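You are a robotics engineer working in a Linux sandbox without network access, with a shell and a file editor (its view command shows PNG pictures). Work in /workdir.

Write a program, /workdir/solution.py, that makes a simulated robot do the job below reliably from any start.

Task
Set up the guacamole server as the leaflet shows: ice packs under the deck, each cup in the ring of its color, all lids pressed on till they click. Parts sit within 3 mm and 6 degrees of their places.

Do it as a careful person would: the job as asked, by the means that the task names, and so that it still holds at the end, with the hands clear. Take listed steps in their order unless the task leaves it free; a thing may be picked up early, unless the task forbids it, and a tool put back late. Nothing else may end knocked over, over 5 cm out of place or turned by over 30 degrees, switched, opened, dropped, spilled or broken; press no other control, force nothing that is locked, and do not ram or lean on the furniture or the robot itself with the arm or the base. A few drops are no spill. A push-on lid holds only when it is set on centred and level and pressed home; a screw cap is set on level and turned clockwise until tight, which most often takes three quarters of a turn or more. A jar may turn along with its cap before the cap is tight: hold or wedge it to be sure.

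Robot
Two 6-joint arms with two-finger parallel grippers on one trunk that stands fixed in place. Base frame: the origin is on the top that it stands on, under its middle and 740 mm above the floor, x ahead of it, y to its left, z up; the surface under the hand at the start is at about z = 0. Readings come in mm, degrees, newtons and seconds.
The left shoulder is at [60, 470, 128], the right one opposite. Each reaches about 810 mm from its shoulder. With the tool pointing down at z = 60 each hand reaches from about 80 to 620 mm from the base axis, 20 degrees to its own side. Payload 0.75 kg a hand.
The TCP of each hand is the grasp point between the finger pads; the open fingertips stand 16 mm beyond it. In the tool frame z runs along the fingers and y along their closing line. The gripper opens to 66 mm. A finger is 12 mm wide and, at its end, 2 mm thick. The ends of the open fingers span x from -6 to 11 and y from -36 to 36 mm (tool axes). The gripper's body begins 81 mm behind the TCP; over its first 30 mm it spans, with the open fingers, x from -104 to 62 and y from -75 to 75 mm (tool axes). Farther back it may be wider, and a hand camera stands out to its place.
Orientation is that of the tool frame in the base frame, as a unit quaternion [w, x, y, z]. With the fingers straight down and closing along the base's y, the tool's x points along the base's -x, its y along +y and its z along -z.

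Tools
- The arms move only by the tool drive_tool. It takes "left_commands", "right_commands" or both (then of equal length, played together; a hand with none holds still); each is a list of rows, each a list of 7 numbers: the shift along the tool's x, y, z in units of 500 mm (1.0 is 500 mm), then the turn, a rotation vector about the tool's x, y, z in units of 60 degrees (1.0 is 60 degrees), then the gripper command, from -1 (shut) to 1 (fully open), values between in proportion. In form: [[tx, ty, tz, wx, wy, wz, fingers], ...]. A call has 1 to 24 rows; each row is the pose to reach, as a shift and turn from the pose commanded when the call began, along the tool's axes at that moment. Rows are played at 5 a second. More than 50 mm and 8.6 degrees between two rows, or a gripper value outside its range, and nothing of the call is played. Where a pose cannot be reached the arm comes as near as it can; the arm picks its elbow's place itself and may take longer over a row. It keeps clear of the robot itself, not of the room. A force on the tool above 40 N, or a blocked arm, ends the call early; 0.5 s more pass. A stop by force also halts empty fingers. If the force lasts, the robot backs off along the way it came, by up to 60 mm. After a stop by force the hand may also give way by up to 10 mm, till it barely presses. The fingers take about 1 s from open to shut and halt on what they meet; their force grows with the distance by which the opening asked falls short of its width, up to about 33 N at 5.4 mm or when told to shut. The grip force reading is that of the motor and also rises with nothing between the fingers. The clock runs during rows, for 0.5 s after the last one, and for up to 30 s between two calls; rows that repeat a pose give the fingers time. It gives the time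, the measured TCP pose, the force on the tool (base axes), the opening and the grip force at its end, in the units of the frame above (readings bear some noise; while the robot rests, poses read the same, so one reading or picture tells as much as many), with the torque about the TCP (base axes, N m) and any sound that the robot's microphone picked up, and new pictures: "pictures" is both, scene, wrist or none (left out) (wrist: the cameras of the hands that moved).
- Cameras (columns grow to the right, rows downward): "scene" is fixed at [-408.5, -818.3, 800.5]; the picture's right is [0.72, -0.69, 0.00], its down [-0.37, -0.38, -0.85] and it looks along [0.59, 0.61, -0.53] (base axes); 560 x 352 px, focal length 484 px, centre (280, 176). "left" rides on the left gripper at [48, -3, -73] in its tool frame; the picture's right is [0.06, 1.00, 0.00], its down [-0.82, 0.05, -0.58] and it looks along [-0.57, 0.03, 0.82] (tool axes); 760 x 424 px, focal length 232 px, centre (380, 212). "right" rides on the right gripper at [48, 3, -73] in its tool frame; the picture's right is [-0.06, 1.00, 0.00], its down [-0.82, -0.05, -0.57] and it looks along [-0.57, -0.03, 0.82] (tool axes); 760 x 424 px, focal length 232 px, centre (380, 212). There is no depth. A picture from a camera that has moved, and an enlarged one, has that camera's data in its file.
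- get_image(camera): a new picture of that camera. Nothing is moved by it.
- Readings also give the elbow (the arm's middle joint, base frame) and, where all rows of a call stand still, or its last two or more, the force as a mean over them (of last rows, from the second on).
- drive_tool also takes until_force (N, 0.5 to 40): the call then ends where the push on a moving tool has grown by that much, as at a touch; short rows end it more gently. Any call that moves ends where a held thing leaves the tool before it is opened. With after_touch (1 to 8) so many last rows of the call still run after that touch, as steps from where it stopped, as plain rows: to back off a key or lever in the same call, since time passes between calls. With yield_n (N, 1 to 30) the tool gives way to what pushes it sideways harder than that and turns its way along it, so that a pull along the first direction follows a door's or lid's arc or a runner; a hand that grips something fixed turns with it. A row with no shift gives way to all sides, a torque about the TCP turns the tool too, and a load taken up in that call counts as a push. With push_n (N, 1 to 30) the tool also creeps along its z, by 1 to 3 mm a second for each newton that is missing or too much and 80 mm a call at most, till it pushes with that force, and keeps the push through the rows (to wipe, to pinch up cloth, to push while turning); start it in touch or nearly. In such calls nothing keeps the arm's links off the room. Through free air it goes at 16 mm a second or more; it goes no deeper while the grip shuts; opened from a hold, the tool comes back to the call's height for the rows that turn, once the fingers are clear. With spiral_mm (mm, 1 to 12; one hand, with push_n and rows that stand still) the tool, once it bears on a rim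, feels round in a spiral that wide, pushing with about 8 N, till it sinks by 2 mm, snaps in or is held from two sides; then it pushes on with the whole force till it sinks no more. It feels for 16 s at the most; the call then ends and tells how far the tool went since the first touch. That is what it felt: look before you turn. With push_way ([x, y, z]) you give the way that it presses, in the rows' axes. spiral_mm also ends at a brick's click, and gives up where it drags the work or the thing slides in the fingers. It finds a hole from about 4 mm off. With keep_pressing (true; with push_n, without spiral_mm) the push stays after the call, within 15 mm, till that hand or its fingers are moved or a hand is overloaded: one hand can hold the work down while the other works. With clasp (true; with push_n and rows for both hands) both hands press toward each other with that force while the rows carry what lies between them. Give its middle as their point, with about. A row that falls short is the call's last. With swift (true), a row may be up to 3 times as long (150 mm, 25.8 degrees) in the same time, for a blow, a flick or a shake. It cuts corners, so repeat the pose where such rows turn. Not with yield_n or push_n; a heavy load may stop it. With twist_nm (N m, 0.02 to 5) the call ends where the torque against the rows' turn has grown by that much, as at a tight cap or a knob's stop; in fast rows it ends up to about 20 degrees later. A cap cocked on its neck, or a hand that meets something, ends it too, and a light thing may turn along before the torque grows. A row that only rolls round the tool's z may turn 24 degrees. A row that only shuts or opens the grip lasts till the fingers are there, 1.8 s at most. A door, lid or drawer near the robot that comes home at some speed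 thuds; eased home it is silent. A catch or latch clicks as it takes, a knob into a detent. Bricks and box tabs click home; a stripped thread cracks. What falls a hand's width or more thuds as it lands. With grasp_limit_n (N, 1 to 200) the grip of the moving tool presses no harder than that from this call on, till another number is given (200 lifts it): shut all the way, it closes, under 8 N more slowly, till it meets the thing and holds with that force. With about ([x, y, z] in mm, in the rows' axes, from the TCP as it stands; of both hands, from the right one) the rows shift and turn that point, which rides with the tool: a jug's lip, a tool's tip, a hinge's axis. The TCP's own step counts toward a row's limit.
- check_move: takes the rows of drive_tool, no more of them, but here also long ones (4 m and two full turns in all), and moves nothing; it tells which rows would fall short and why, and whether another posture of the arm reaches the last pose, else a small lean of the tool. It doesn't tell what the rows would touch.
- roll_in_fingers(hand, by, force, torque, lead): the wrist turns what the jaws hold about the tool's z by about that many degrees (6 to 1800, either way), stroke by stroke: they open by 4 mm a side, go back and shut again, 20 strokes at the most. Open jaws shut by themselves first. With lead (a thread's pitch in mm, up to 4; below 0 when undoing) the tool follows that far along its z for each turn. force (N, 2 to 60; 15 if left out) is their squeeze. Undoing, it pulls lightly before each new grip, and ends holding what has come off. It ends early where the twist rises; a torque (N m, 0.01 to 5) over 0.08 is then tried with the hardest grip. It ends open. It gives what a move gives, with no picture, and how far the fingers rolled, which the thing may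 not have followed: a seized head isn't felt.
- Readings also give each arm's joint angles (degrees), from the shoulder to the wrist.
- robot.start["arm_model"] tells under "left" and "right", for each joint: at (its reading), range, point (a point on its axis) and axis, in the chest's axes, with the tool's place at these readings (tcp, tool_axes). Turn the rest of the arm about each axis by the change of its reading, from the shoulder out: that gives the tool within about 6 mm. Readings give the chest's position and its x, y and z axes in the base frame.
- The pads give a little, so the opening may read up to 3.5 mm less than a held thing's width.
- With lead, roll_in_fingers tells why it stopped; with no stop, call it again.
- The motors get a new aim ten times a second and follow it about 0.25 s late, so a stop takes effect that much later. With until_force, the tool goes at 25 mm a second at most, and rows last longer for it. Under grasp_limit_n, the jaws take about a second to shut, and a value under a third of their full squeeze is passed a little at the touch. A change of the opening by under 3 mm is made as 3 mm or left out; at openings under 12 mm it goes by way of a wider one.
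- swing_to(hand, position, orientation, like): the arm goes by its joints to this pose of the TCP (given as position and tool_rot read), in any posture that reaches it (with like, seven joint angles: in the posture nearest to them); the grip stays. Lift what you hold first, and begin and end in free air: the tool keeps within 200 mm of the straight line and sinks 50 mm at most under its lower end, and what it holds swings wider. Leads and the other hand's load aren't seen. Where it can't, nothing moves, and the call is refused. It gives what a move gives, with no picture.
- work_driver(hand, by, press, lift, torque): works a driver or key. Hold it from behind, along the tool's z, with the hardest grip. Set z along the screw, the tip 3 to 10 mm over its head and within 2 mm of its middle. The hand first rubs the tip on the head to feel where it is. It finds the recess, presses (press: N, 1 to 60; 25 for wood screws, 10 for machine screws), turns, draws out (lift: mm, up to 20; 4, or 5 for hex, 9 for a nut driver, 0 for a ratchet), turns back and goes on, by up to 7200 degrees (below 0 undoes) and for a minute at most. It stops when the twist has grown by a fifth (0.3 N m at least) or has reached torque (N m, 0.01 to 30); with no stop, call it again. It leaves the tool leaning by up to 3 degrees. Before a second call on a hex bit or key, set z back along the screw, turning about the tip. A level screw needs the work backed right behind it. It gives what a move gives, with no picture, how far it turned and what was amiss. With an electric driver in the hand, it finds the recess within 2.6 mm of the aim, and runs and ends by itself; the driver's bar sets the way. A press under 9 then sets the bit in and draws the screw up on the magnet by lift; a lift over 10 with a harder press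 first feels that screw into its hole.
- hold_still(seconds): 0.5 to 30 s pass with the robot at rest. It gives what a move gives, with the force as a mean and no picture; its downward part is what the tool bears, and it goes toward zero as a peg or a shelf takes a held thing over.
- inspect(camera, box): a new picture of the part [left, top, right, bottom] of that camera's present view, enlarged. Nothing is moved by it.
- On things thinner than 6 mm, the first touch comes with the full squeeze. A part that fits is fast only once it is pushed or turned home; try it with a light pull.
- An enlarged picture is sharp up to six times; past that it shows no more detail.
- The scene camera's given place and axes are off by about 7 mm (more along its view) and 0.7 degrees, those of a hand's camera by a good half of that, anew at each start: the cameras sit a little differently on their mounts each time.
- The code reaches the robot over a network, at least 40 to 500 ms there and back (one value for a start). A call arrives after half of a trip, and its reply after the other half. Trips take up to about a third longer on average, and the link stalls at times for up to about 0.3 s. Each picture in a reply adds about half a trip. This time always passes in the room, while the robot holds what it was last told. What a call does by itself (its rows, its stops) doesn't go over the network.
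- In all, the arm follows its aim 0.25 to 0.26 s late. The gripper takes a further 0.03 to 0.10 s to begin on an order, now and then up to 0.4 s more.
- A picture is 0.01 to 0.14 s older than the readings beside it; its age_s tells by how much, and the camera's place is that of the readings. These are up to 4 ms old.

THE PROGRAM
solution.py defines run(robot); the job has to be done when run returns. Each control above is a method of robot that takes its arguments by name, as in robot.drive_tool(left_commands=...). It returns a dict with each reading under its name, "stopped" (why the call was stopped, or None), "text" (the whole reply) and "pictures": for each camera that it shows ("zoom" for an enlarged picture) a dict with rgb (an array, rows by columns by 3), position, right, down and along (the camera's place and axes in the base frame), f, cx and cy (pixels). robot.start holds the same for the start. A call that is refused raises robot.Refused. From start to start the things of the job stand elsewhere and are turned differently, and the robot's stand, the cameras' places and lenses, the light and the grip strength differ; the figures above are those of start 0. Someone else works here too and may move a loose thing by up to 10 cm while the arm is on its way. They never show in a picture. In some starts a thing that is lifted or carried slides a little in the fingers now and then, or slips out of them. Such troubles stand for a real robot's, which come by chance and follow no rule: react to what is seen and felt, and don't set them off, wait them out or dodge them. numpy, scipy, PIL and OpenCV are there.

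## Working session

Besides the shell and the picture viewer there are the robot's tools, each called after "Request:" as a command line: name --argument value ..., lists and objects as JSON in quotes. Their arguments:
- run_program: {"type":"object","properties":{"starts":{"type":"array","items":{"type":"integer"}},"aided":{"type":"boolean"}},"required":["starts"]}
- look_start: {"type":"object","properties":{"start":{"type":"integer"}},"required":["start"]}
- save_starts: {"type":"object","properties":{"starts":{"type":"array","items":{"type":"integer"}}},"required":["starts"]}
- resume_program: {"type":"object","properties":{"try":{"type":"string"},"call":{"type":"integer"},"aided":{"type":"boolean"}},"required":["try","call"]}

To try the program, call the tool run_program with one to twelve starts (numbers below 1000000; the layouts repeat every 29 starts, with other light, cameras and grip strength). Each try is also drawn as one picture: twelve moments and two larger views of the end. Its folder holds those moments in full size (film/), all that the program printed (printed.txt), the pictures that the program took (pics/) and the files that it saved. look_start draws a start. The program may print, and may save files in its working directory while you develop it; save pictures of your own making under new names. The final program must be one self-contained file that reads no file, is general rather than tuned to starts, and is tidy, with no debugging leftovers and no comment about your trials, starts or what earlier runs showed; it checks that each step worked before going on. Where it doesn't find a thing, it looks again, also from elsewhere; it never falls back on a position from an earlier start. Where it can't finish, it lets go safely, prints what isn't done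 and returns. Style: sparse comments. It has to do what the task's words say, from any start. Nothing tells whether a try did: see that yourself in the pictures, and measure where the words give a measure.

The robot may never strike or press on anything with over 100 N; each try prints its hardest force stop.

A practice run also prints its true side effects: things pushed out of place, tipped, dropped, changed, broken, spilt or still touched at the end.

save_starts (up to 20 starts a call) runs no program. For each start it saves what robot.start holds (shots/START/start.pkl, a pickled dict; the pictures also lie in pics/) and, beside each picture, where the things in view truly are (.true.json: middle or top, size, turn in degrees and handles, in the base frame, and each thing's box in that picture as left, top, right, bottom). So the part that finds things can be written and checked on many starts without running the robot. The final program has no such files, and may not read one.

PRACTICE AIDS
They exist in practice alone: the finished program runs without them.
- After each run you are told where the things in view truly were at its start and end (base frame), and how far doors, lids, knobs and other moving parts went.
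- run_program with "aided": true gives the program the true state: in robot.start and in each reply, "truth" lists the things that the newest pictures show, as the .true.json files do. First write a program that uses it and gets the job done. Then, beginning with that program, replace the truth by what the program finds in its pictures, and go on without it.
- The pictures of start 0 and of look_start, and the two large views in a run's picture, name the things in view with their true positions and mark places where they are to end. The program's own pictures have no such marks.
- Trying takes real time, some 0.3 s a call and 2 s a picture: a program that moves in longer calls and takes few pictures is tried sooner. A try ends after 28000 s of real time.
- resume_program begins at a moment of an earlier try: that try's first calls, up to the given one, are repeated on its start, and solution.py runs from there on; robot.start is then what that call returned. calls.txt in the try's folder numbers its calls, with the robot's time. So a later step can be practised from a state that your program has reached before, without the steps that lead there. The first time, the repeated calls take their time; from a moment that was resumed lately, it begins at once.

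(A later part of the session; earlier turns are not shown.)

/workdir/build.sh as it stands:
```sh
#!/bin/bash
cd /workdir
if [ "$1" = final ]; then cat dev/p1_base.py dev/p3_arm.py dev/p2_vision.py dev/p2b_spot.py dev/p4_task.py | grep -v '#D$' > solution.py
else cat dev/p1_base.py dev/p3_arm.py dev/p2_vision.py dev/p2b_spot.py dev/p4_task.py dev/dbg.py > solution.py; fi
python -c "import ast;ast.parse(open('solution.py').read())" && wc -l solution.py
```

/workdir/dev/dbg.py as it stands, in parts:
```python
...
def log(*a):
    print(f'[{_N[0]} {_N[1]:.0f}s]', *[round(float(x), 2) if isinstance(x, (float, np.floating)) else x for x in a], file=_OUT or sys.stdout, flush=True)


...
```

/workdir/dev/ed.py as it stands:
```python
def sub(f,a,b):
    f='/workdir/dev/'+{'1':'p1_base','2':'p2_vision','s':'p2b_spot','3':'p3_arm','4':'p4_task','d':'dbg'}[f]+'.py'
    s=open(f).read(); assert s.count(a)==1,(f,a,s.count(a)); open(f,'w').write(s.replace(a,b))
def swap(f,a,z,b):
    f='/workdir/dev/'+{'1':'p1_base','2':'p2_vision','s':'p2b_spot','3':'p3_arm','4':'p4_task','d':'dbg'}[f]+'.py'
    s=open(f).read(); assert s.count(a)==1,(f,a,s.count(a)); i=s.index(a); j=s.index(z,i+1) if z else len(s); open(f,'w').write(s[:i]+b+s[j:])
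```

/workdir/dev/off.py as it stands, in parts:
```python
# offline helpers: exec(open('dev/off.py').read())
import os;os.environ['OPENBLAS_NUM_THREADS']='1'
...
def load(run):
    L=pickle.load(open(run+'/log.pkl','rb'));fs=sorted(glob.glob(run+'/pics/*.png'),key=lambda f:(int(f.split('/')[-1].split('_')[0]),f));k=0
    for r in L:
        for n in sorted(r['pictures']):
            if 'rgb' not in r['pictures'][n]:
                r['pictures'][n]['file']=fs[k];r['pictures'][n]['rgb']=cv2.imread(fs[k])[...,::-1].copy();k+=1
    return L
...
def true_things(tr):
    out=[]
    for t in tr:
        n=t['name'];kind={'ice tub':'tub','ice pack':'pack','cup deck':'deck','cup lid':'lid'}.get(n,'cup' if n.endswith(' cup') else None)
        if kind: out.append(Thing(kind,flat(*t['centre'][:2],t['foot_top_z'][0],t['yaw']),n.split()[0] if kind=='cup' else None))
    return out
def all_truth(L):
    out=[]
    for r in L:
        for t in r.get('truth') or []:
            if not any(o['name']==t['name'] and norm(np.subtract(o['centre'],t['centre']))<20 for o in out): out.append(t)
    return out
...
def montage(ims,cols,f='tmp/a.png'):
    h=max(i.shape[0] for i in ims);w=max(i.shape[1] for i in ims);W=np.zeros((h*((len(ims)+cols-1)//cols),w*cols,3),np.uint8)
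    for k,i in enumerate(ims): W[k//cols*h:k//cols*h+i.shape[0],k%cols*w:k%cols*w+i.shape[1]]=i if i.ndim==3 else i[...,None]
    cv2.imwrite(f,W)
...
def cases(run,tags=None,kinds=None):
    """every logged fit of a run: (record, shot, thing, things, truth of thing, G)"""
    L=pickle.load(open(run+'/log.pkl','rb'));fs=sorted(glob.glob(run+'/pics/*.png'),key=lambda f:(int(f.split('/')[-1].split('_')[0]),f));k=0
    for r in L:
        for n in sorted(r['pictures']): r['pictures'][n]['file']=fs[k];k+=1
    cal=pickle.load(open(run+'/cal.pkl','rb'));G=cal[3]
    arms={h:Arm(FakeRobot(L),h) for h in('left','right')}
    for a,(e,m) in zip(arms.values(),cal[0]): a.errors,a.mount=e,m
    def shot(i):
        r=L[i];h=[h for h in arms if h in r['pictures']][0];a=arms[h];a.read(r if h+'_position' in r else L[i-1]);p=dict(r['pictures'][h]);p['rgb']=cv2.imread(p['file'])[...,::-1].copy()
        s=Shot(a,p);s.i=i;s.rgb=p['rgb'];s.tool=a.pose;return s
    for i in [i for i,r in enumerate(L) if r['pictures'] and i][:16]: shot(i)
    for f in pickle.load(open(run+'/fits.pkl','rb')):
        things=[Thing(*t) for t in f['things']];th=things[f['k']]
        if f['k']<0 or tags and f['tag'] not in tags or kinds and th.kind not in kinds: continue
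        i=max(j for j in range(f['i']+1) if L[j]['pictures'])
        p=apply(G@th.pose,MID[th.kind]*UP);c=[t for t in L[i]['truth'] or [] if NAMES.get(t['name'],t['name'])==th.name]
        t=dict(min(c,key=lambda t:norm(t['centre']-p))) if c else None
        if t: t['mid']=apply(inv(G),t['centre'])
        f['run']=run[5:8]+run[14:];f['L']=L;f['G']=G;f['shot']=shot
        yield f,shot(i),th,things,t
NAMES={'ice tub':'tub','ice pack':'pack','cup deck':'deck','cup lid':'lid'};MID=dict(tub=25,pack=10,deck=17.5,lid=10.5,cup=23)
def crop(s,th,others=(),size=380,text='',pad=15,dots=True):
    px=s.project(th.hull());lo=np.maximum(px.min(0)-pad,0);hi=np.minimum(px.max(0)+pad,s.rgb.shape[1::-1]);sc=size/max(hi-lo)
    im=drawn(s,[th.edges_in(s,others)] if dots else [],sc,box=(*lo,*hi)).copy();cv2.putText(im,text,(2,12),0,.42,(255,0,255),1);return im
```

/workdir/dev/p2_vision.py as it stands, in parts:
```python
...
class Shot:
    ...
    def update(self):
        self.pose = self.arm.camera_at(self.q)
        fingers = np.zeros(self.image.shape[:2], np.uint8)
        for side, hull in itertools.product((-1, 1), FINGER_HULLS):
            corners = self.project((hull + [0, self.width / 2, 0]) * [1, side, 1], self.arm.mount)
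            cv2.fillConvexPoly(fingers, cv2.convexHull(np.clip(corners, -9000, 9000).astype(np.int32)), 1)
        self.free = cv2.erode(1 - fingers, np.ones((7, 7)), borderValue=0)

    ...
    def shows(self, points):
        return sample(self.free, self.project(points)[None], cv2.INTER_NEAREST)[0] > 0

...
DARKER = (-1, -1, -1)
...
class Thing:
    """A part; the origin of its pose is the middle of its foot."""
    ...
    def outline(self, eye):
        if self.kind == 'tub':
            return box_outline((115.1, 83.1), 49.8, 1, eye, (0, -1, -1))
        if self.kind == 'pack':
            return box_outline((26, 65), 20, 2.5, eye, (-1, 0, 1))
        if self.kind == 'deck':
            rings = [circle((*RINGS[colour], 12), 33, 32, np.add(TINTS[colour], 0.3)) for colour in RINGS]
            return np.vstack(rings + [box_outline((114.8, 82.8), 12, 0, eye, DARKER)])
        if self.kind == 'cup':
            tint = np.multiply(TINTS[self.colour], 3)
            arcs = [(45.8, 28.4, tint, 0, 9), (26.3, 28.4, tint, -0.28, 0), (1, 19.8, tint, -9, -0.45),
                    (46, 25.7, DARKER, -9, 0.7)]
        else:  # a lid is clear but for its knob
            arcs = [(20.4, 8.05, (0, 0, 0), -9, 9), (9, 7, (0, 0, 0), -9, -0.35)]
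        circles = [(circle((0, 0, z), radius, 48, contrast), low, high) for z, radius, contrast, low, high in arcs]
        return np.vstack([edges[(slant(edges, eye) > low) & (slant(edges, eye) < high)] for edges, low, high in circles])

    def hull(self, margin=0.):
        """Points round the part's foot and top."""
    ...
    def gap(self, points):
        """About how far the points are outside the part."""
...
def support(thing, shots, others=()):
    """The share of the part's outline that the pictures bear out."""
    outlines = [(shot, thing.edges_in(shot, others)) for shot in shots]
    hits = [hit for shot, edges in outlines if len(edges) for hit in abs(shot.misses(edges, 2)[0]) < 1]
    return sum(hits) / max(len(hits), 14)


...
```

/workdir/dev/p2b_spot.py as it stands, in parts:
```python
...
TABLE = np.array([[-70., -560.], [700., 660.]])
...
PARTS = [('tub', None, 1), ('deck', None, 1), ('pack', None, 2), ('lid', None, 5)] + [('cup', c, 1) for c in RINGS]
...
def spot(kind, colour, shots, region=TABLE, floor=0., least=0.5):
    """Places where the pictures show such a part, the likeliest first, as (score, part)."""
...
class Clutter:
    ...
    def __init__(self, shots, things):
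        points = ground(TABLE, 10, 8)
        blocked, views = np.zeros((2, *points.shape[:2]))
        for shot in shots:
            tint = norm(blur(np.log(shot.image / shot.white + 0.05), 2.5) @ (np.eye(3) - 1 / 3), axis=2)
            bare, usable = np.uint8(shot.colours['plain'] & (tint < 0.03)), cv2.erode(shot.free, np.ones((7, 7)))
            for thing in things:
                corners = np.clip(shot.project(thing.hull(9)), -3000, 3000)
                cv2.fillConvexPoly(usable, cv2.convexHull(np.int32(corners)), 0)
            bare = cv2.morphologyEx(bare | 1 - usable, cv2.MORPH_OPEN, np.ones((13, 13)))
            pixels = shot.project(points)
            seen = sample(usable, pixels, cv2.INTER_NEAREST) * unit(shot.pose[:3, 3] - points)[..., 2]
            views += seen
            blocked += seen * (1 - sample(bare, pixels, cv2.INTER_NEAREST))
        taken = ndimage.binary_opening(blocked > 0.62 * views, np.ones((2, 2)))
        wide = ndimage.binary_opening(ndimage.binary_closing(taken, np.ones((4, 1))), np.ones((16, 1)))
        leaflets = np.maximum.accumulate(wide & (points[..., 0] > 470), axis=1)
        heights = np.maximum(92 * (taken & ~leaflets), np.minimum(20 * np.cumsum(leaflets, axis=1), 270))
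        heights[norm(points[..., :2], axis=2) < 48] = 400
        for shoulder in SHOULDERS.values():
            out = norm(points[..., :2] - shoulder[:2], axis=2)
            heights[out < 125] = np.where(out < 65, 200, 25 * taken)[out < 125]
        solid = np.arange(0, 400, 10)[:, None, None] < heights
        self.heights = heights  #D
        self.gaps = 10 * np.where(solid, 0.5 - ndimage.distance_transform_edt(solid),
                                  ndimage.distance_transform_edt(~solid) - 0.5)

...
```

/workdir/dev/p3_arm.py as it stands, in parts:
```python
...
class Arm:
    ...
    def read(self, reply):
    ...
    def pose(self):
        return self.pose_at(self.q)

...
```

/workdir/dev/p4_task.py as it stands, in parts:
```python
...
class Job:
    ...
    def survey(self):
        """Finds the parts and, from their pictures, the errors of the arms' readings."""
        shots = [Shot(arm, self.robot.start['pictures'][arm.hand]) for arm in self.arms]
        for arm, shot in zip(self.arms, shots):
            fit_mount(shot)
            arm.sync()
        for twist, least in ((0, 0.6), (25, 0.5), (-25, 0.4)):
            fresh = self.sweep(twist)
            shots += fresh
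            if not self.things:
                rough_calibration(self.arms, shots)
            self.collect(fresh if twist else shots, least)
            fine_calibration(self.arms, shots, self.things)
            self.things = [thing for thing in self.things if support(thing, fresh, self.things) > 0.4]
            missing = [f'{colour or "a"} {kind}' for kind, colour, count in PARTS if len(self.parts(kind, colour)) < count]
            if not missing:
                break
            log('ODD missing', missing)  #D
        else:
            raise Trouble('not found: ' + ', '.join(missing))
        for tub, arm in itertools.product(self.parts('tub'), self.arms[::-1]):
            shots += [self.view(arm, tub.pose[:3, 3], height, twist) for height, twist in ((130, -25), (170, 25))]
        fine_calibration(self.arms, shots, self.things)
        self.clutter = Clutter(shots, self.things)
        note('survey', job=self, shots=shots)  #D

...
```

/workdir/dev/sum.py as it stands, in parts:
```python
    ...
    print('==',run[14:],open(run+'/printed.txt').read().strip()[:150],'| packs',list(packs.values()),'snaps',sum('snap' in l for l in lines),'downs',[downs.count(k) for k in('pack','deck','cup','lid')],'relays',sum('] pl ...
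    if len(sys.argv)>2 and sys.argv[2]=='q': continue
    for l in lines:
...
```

```bash
cd /workdir && sed -n '/^\[30[6-9] /p;/^\[31[0-9] /p;/^\[32[0-6] /p' runs/021_start22/log.txt | tr -s ' ' | cut -c1-150; python - <<'E'
import pickle
L=pickle.load(open('/workdir/runs/021_start22/log.pkl','rb'))
for i in range(317,328):
    r=L[i];print(i,[k for k in r['call'][1]][0][:5],r['right_position'],r['right_joint angles'],r['right_ft_force'],[(t['centre'],t['tilt']) for t in r['truth'] if t['name']=='white cup'])
print([l for l in L[322]['text'].splitlines() if not l.startswith(('left','right','chest'))]);print(len(L[322]['call'][1]['right_commands']),L[322]['time_s']-L[321]['time_s'])
E
ls runs/021_start22/film
```

```text
[306 708s] gripped lid 14.3 [ 2.48 -1.01 1.71 0.42 -0.14 0.47]
[307 711s] TRUE in hand lid [ 2.4 0.6 18.1] tilt 1 [359.0, -69.0, 42.0] w 14.3
[308 712s] in hand lid 0.66 [-0.6 -0.1 -0.7 -0. 0.1 0. ] err [-0.1 -0.6 0.4] tilt 0 0.8
[308 712s] route right 3.88 [113.68 106.07 134.03] [237.79 17.78 155. ] 
[310 718s] in hand lid 0.73 [ 0.3 -0. -0.4 -0. 0.1 0. ] err [-0.9 -0. 0.3] tilt 4 3.5
[310 718s] locate deck 0.98 [-0.3 -1.8 -0.1 0. 0.2 -0.2] err [-0.8 -0.3 -0.8] tilt 0 0.1
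[311 720s] miss 26 [ 1.49 1.15 1.15 -0.06 -0.27 0.13] [-0.2 2.6 3.6]
[312 722s] miss 18 [ 0.04 -0.14 -0.51 -0.39 0.24 -0.42] [ -2.4 -15.4 -2.1]
[313 723s] miss 12 [-0.01 -1.17 -2.77 -0.64 0.25 -0.26] [0.6 3.6 3.1]
[315 727s] down lid [ 0.8 -0.8 1.6 -0.3 -0.4 -0.3] F [ -1.9 -12.4 3.8]
[316 728s] press 10 [ 0.74 -0.63 1.31 -0.38 -0.82 -0.3 ] [ -2.2 -10. 11.6]
[317 730s] press 13 [ 0.71 -0.59 0.82 -0.4 -1.16 -0.07] [-1.7 -0.1 16.7]
[318 732s] press 16 [ 0.74 -0.79 0.6 -0.57 -1.17 0.08] [-4. -9. 15.5]
[319 733s] TEXT heard: snap
[319 733s] press 19 [ 0.37 -0.54 0.05 -0.39 -1.47 -0.16] [ 0.1 8.5 24.3]
[322 738s] TEXT heard: thud
[323 740s] route right 31.64 [109.55 65.87 197.82] [111.58 86.06 159.31] ODD
[325 743s] locate deck 0.96 [ 0.9 0.7 0.2 -0. -0. -0.1] err [ 0.1 0.4 -0.6] tilt 0 0.1
[325 743s] sits lid 0.95 [ 1.1 1. -0.4 -0. 0. 0. ] err [-0.3 1.7 -1.1] tilt 0 0.1
[325 743s] SITS lid 0.95 0.34 -0.57 
[325 743s] plan lid [ 116.52 -203. ] direct 9.16 best 9.16 right 10.0 False
[325 743s] route right 89.56 [ 116.39 -203.23 80.15] [122.13 0.72 138.98] ODD
317 right [117.5, 98.8, 95.5] [83.1, 41.4, 0.0, 52.5, 3.3, 77.7, 3.2] [-1.7, -0.1, 16.7] [([126.0, 187.0, 51.0], 0)]
318 right [117.5, 98.6, 95.3] [83.1, 41.5, 0.0, 52.4, 3.3, 77.9, 3.1] [-4.0, -9.0, 15.5] [([126.0, 187.0, 51.0], 0)]
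319 right [117.2, 98.8, 94.6] [83.2, 41.4, 0.0, 52.7, 3.0, 77.6, 3.4] [0.1, 8.5, 24.3] [([126.0, 187.0, 51.0], 0)]
320 right [117.4, 98.7, 95.1] [82.9, 41.3, 0.0, 52.8, 3.8, 77.4, 3.0] [-1.0, -8.1, 3.7] [([126.0, 187.0, 51.0], 0)]
321 right [117.4, 98.7, 95.1] [82.9, 41.4, 0.0, 52.7, 3.9, 77.5, 3.2] [-2.1, -16.0, -3.4] [([126.0, 187.0, 51.0], 0)]
322 right [118.8, 99.4, 95.3] [82.8, 41.3, 0.0, 52.8, 3.9, 77.2, 3.1] [-0.1, 3.8, 2.9] [([13.0, 290.0, 27.0], 74)]
323 right [117.8, 97.9, 115.5] [82.7, 38.9, 0.0, 53.5, 4.3, 77.2, 3.1] [1.5, 16.1, -0.8] [([13.0, 289.0, 27.0], 74)]
324 right [111.2, 58.3, 197.8] [82.4, 43.6, 0.0, 28.5, 5.7, 109.3, -3.9] [-2.0, -16.3, -6.6] [([13.0, 289.0, 27.0], 74)]
325 right [111.5, 57.9, 198.5] [82.4, 43.6, 0.0, 28.3, 5.7, 109.5, -4.0] [-2.3, -16.1, -5.8] [([13.0, 289.0, 27.0], 74)]
326 right [115.0, -210.8, 79.4] [77.3, -14.7, 0.0, 136.1, 1.2, 50.8, 18.9] [0.5, 0.2, 4.6] [([13.0, 289.0, 27.0], 74)]
327 right [115.0, -210.8, 78.0] [77.3, -14.6, 0.0, 136.2, 1.2, 50.5, 18.9] [1.4, -0.4, 4.7] [([13.0, 289.0, 27.0], 74)]
['time_s: 738.0', 'heard: thud']
4 2.0
00_0s.png
01_26s.png
02_64s.png
03_88s.png
04_157s.png
05_200s.png
06_281s.png
07_350s.png
08_483s.png
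09_600s.png
10_782s.png
11_856s.png
```

```bash
cd /workdir && rm -f tmp/a.png; grep -n 'snap\|press' runs/021_start22/log.txt | tr -s ' ' | cut -c1-100 | head -12; cat > tmp/t5.py <<'E'
exec(open('dev/off.py').read())
L=load('runs/021_start22');last=None
for i in range(215,327):
    now=[(t['name'][-4:],t['centre'],t['yaw'],t['tilt']) for t in L[i]['truth'] if t['name'] in('white cup','cup deck') or t['name']=='cup lid' and norm(np.subtract(t['centre'][:2],(80,240)))<90]
    if now!=last and len(now)>1: print(i,str(now).replace('.0',''));last=now
ims=[p['rgb'][...,::-1] for i in (310,325) for p in L[i]['pictures'].values()]+[cv2.imread('runs/021_start22/film/'+f) for f in('09_600s.png','11_856s.png')]
montage(ims,2)
E
python tmp/t5.py | tail -14
```

```text
240:[265 626s] press 10 [ 0.11 0.05 0.99 -0.25 -0.08 0.13] [ 0.6 -2.1 17. ]
241:[266 627s] TEXT heard: snap
242:[266 627s] press 13 [ 0.31 0.36 0.09 -0.19 0.02 0.29] [ 1. -6.8 19.5]
265:[290 675s] press 10 [ 1.09 -0.55 0.71 -0.38 -0.34 -0.13] [ 3.8 -7. 16.8]
266:[291 677s] TEXT heard: snap
267:[291 677s] press 13 [ 0.69 -0.45 -0.19 -0.22 -0.3 -0.13] [ 2.9 -5.2 18.8]
291:[316 728s] press 10 [ 0.74 -0.63 1.31 -0.38 -0.82 -0.3 ] [ -2.2 -10. 11.6]
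292:[317 730s] press 13 [ 0.71 -0.59 0.82 -0.4 -1.16 -0.07] [-1.7 -0.1 16.7]
293:[318 732s] press 16 [ 0.74 -0.79 0.6 -0.57 -1.17 0.08] [-4. -9. 15.5]
294:[319 733s] TEXT heard: snap
295:[319 733s] press 19 [ 0.37 -0.54 0.05 -0.39 -1.47 -0.16] [ 0.1 8.5 24.3]
319:[343 781s] press 10 [ 0.06 -0.15 1.51 -0.21 -1.33 0.21] [-3.3 -8.1 11.4]
217 [('deck', [191, 139, 61], 169, 0), (' cup', [126, 186, 52], 62, 2)]
218 [('deck', [191, 139, 61], 169, 0), (' cup', [126, 186, 52], 62, 1)]
220 [('deck', [191, 139, 61], 169, 0), (' cup', [126, 186, 51], 62, 0)]
240 [('deck', [191, 139, 61], 169, 0), (' cup', [126, 186, 51], 63, 0)]
258 [('deck', [191, 139, 61], 169, 0), (' cup', [126, 186, 51], 63, 0), (' lid', [128, 185, 117], -58, 0)]
260 [('deck', [191, 139, 61], 169, 0), (' cup', [126, 186, 51], 63, 0), (' lid', [128, 187, 104], -57, 0)]
261 [('deck', [191, 139, 61], 169, 0), (' cup', [126, 186, 51], 63, 0), (' lid', [125, 186, 96], -57, 1)]
262 [('deck', [191, 139, 61], 169, 0), (' cup', [126, 186, 51], 63, 0), (' lid', [126, 186, 91], -57, 0)]
263 [('deck', [191, 139, 61], 169, 0), (' cup', [126, 186, 51], 63, 0), (' lid', [126, 186, 79], -57, 0)]
265 [('deck', [191, 139, 61], 169, 0), (' cup', [126, 186, 51], 63, 0), (' lid', [126, 187, 79], -57, 0)]
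266 [('deck', [191, 139, 61], 169, 0), (' cup', [126, 186, 51], 63, 0), (' lid', [126, 187, 78], -57, 0)]
267 [('deck', [191, 139, 61], 169, 0), (' cup', [126, 187, 51], 63, 0), (' lid', [126, 187, 78], -57, 0)]
322 [('deck', [191, 139, 61], 169, 0), (' cup', [13, 290, 27], -36, 74), (' lid', [37, 300, 34], -88, 74)]
323 [('deck', [191, 139, 61], 169, 0), (' cup', [13, 289, 27], -33, 74), (' lid', [37, 299, 34], -87, 74)]
```

View /workdir/tmp/a.png

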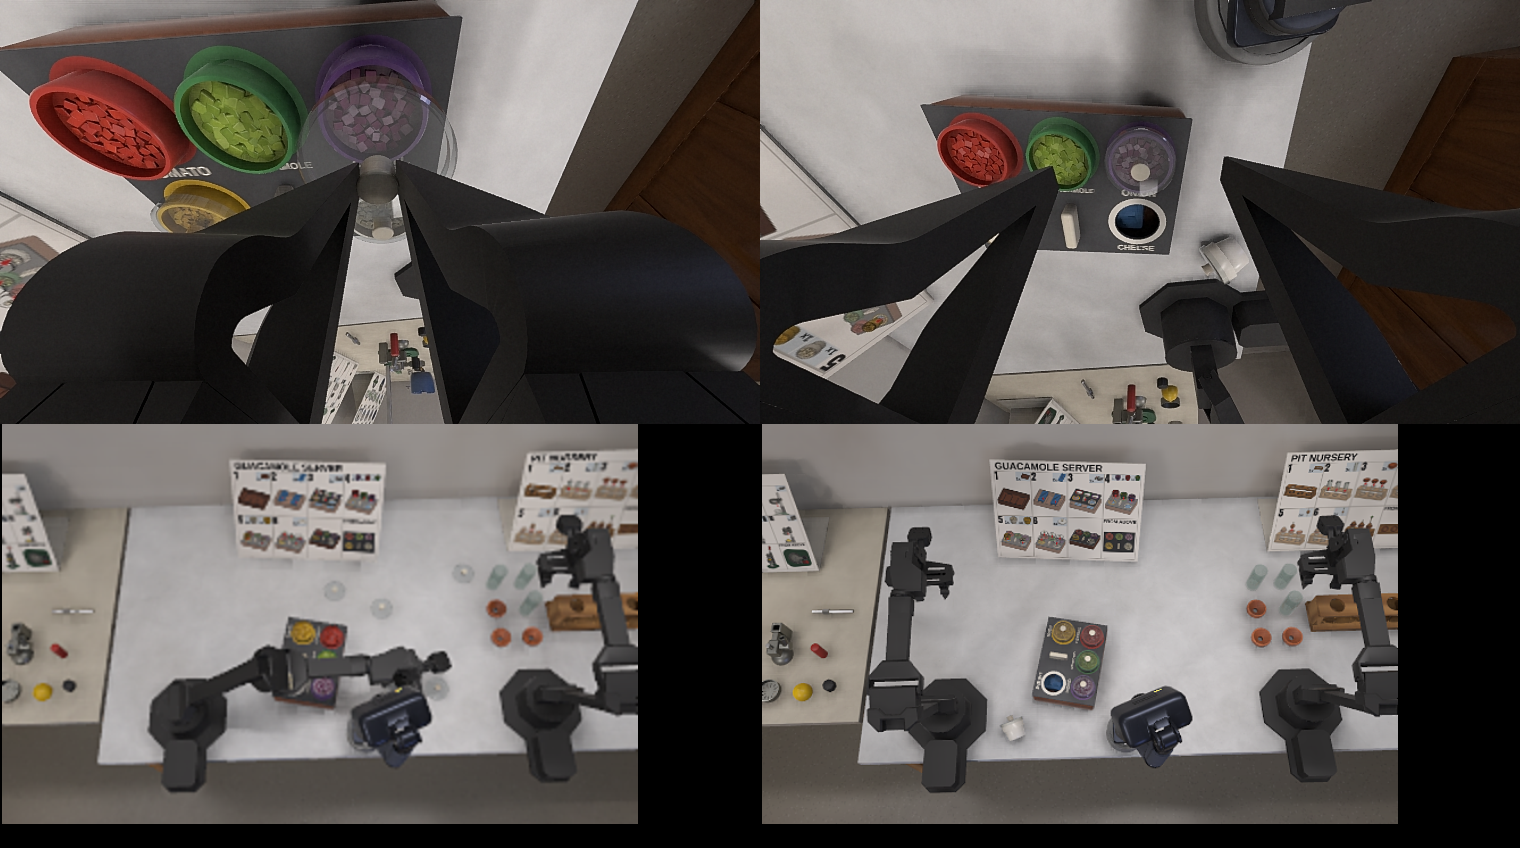

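```bash
cd /workdir && rm -f tmp/a.png; sed -n '/^\[16[0-9] /p;/^\[17[0-9] /p;/^\[18[0-9] /p' runs/021_start5/log.txt | grep -v 'route\|miss' | tr -s ' ' | cut -c1-130; grep -A3 'survey err' runs/021_start5/log.txt | tail -2; cat > tmp/t4.py <<'E'
exec(open('dev/off.py').read())
ims=[]
for run in sys.argv[1:]:
    cal=pickle.load(open(run+'/cal.pkl','rb'));H=cal[2]
    im=cv2.cvtColor(cv2.resize((255-np.minimum(H,250)*.9-20*(H>0)).astype(np.uint8),None,fx=4,fy=4,interpolation=0),cv2.COLOR_GRAY2BGR)
    px=lambda p:np.int32((np.array(p)[...,:2]-TABLE[0])*.4+2)
    for t in cal[1]: cv2.polylines(im,[px(Thing(*t).hull()[:32])],True,(0,150,0))
    for t in all_truth(pickle.load(open(run+'/log.pkl','rb'))[:50]):
        if t['name'] not in NAMES and not t['name'].endswith(' cup'): cv2.putText(im,t['name'].split()[-1][0],tuple(px(t['centre'])+[-4,4]),0,.5,(0,0,255),2)
    im=np.ascontiguousarray(im.transpose(1,0,2)[::-1,::-1]);cv2.putText(im,run[5:],(2,300),0,.5,(255,0,0));ims.append(im)
montage(ims,3)
E
python tmp/t4.py runs/021* runs/020_start0
```

```text
[162 374s] locate tub 1.0 [ 0.8 0.5 0.2 -0. -0. 0. ] err [-0.1 0.7 0.2] tilt 0 0.0
[162 374s] sits pack 1.0 [ 0.6 -0.4 -0.8 0.7 -1.8 0.4] err [-0.4 0.7 -0.8] tilt 0 1.9
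[162 374s] SITS pack 1.0 0.93 1.31 
[162 374s] plan pack [428.41 253.2 ] direct 21.08 best 21.08 left 20.0 False
[164 378s] locate pack 1.0 [ 1. -0. -0.7 -0. -0. 0.1] err [ 0.4 1.2 -0.7] tilt 0 0.0
[170 389s] gripped pack 51.5 [-0.18 0.8 -0.41 0.17 -0.15 -0.14]
[171 391s] TRUE in hand pack [ 2.8 -1.5 15.2] tilt 0 [432.0, 256.0, 41.0] w 51.5
[172 392s] in hand pack 1.0 [-1. 0.2 0.4 -0.1 -0. -0.1] err [ 1.8 0.9 -0.8] tilt 0 0.4
[175 401s] TRUE SLIDE pack [ 3.7 0.6 14.1] tilt 2 [317.0, 39.0, 53.0] w 51.5
[175 401s] in hand pack 0.95 [ 0.6 -0.3 -0.8 1.5 -0.3 -0.6] err [-1.3 0.5 -0.5] tilt 2 1.3
[175 401s] locate tub 0.94 [-0.1 -0.5 0.3 -0.1 0. 0. ] err [-0.2 0.2 0.5] tilt 0 0.1
[180 408s] down pack [ 0.4 -0.8 2.9 0.1 -0.8 0.4] F [ 0.2 -3.7 13.3]
[183 412s] in hand pack 0.97 [ 0.6 0.1 -0.2 -0.5 1.5 0.2] err [-0.2 0.5 -0.3] tilt 4 3.0
[183 412s] locate tub 0.96 [ 0.4 -0. -0.1 0. 0. 0. ] err [0.2 0.2 0.4] tilt 0 0.1
[188 419s] down pack [ 1.9 -0.8 2.4 0.2 -1.2 0.1] F [ 0. 1.3 12.8]
[131 314s] [ 0.71 -0.42 -0.1  -2.53  2.68 -1.97  5.19 -0.38  0.78 -0.18  0.41 -0.01 -0.2 ]
[131 314s] [ 1.    0.44  0.08 -3.84  0.24 -0.4  -5.16  0.34  3.73 -0.47 -0.42 -0.2   0.07]
```

View /workdir/tmp/a.png

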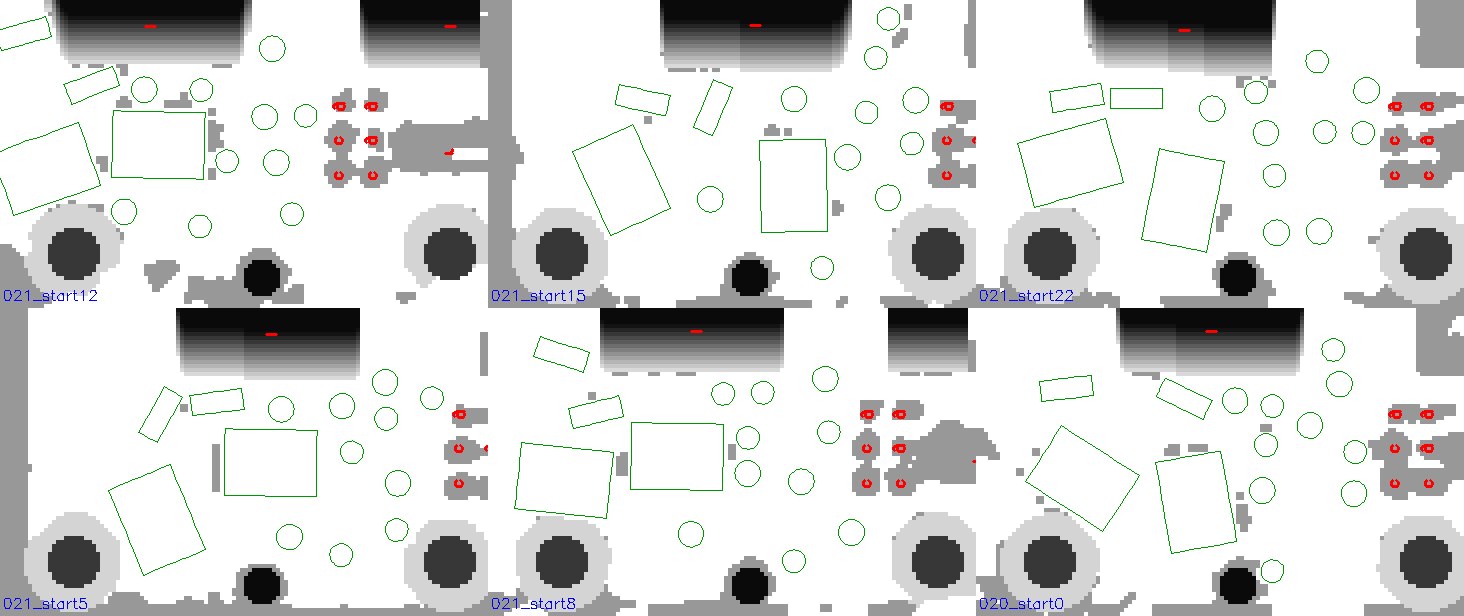

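```bash
cd /workdir && rm -f tmp/a.png; cat >> dev/off.py <<'E'
def survey_shots(run,n=18):
    f=next(cases(run))[0];L=f['L'];return [f['shot'](i) for i in [i for i,r in enumerate(L) if r['pictures'] and i][:n-2]],[Thing(*t) for t in pickle.load(open(run+'/cal.pkl','rb'))[1]]
E
cat > tmp/t5.py <<'E'
exec(open('dev/off.py').read())
for run in sorted(glob.glob('runs/02[01]*')):
    shots,things=survey_shots(run);out=[]
    for kind,colour,count in PARTS:
        sc=[round(float(s),2) for s,_ in spot(kind,colour,shots,least=.3)]+[0]*6
        out.append(f"{(colour or kind)[:3]} {sc[count-1]}/{sc[count]}")
    print(run[5:],*out,'minsupport',min((round(support(t,shots,things),2),t.name) for t in things))
    if run.endswith('t5'):
        th=[t for t in things if t.colour=='purple'][0]
        montage([crop(s,th,size=200,pad=25) for s in shots if s.shows(th.hull()).any()],7)
E
python tmp/t5.py
```

```text
020_start0 tub 0.8/0.37 dec 0.87/0 pac 0.92/0.38 lid 0.92/0.49 pur 0.87/0 red 0.95/0 gre 0.91/0 whi 0.84/0.59 yel 0.9/0 minsupport (0.57, 'green cup')
020_start2 tub 0.86/0.43 dec 0.77/0 pac 0.91/0.39 lid 0.62/0.52 pur 0.91/0 red 0.9/0 gre 0.91/0 whi 0.9/0.64 yel 0.88/0 minsupport (0.59, 'purple cup')
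020_start3 tub 0.92/0.43 dec 0.86/0 pac 0.93/0.37 lid 0.78/0.48 pur 0.9/0 red 0.92/0.31 gre 0.87/0 whi 0.84/0.56 yel 0.93/0 minsupport (0.56, 'purple cup')
020_start4 tub 0.91/0.43 dec 0.84/0 pac 0.91/0.37 lid 0.89/0.56 pur 0.93/0 red 0.92/0 gre 0.86/0 whi 0.96/0.55 yel 0.92/0 minsupport (0.53, 'purple cup')
021_start12 tub 0.95/0.66 dec 0.72/0 pac 0.89/0.37 lid 0.82/0.5 pur 0.87/0 red 0.92/0 gre 0.91/0 whi 0.83/0.64 yel 0.9/0 minsupport (0.6, 'purple cup')
021_start15 tub 0.91/0.45 dec 0.83/0 pac 0.91/0.38 lid 0.78/0.54 pur 0.93/0 red 0.79/0.42 gre 0.96/0 whi 0.95/0.52 yel 0.87/0 minsupport (0.71, 'yellow cup')
021_start22 tub 0.82/0.38 dec 0.77/0 pac 0.91/0.38 lid 0.86/0.55 pur 0.9/0 red 0.89/0 gre 0.91/0 whi 0.95/0.59 yel 0.89/0 minsupport (0.64, 'purple cup')
021_start5 tub 0.91/0.42 dec 0.8/0 pac 0.93/0.38 lid 0.69/0.51 pur 0.89/0 red 0.9/0 gre 0.84/0 whi 0.93/0.56 yel 0.91/0.39 minsupport (0.37, 'purple cup')
021_start8 tub 0.92/0.42 dec 0.8/0 pac 0.95/0.37 lid 0.88/0.53 pur 0.87/0 red 0.91/0 gre 0.86/0 whi 0.96/0.62 yel 0.87/0 minsupport (0.64, 'purple cup')
```

View /workdir/tmp/a.png

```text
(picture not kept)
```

```bash
cd /workdir && python - <<'E'
exec(open('dev/ed.py').read())
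sub('2',"""            arcs = [(45.8, 28.4, tint, 0, 9), (26.3, 28.4, tint, -0.28, 0), (1, 19.8, tint, -9, -0.45),
                    (46, 25.7, DARKER, -9, 0.7)]
""","""            lifted = self.pose[2, 3] > 10
            arcs = [(45.8, 28.3, tint, 0, 9), (26.3, 28.3, tint, -0.28, 0)]
            if lifted:
                arcs.append((1, 19.8, tint, -9, -0.45))
            if lifted or norm(eye) < 200 or self.colour == 'white':
                arcs.append((46, 25.7, DARKER, -9, 0.7))
""")
sub('s',"""        heights = np.maximum(92""","""        for thing in things:
            taken &= thing.gap(points) > 42  # its shadow
        taken = ndimage.binary_opening(taken, np.ones((2, 2)))
        heights = np.maximum(92""")
sub('4',"((0, 0.6), (25, 0.5), (-25, 0.4))","((0, 0.57), (25, 0.5), (-25, 0.4))")
s=open('dev/sum.py').read()
s=s.replace("    if len(sys.argv)>2","""    known=[]
    for i,r in enumerate(L):
        tr=r['truth'] or []
        for t in tr:
            c=[k for k in known if k['name']==t['name']];d=lambda a,b:np.linalg.norm(np.subtract(a['centre'],b['centre']))
            k=min(c,key=lambda k:d(k,t),default=None)
            if k is not None and d(k,t)>8:
                c=[k for k in c if all(d(k,u)>8 for u in tr if u['name']==t['name'])] if len(c)>={'cup lid':5,'ice pack':2,'tall glass':3,'pit collar':3}.get(t['name'],1) else []
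                k=max(c,key=lambda k:(k['i'],-d(k,t)),default=None)
                held=any(x[h+'_grasp_force']>8 for x in L[max(i-1,0):i+1] for h in('left','right') if h+'_grasp_force' in x)
                if k is not None and (not held or min(np.linalg.norm(np.subtract(r[h+'_position'],t['centre'])) for h in('left','right'))>70) and ('cup' in t['name'] or 'ice' in t['name']): print('  MOVED',i,round(r['time_s']),t['name'],k['i'],k['centre'],'->',t['centre'],t['tilt'])
            if k is None: known.append(dict(t,i=i))
            else: k.update(t,i=i)
    if len(sys.argv)>2""")
open('dev/sum.py','w').write(s)
sub('d',"> 2.5:","> 3.8:")
E
./build.sh; python dev/sum.py 02 q | cut -c1-130
```

```text
1330 solution.py
== 020_start0 The server is set up. | packs [(1, 1, 0, 0), (0, -1, 0, 0)] snaps 5 downs [2, 1, 5, 5] relays 0 maxF 29 [514 970s] c
  MOVED 269 556 green cup 268 [221.0, 59.0, 51.0] -> [221.0, 59.0, 65.0] 24
  MOVED 269 556 purple cup 268 [149.0, 47.0, 51.0] -> [156.0, 45.0, 70.0] 39
  MOVED 270 558 green cup 269 [221.0, 59.0, 65.0] -> [219.0, 56.0, 51.0] 1
  MOVED 270 558 red cup 269 [290.0, 70.0, 51.0] -> [291.0, 70.0, 61.0] 11
  MOVED 270 558 purple cup 269 [156.0, 45.0, 70.0] -> [149.0, 45.0, 51.0] 0
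  MOVED 271 559 green cup 270 [219.0, 56.0, 51.0] -> [219.0, 59.0, 68.0] 42
  MOVED 271 559 red cup 270 [291.0, 70.0, 61.0] -> [291.0, 72.0, 51.0] 0
  MOVED 474 900 green cup 473 [221.0, 58.0, 67.0] -> [220.0, 58.0, 51.0] 0
== 020_start2 The server is set up. | packs [(1, 0, 0, 0), (0, 0, 0, 0)] snaps 5 downs [2, 1, 5, 5] relays 1 maxF 28 [395 765s] cp
== 020_start3 The server is set up. | packs [(2, 0, 0, 0), (-2, 0, 0, 0)] snaps 5 downs [2, 1, 6, 5] relays 0 maxF 28 [388 715s] c
== 020_start4 The server is set up. | packs [(0, 0, 0, 0), (0, -1, 0, 0)] snaps 5 downs [2, 1, 5, 5] relays 0 maxF 31 [439 758s] c
== 021_start5 The pack does not sit right yet.
The server is set up. | packs [(0, 0, 0, 0), (1, 0, 0, 0)] snaps 5 downs [5, 1, 5, 5] relays 0 maxF 26 [496 958s] cpu 62.65
== 021_start8 The server is set up. | packs [(0, -1, 0, 0), (-1, 1, 0, 0)] snaps 5 downs [2, 1, 5, 5] relays 0 maxF 25 [374 778s] 
== 021_start12 The server is set up. | packs [(0, -1, 0, 0), (0, 0, 0, 0)] snaps 5 downs [2, 1, 5, 5] relays 1 maxF 25 [385 692s] 
== 021_start15 The server is set up. | packs [(-1, 1, 0, 0), (-1, -1, 0, 0)] snaps 5 downs [2, 1, 6, 5] relays 1 maxF 26 [392 740s
== 021_start22 The server is set up. | packs [(-1, 1, 0, 0), (-1, -1, 0, 0)] snaps 5 downs [2, 1, 5, 5] relays 0 maxF 26 [380 856s
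  MOVED 322 738 white cup 321 [126.0, 187.0, 51.0] -> [13.0, 290.0, 27.0] 74
  MOVED 322 738 cup lid 321 [126.0, 187.0, 78.0] -> [37.0, 300.0, 34.0] 74
```

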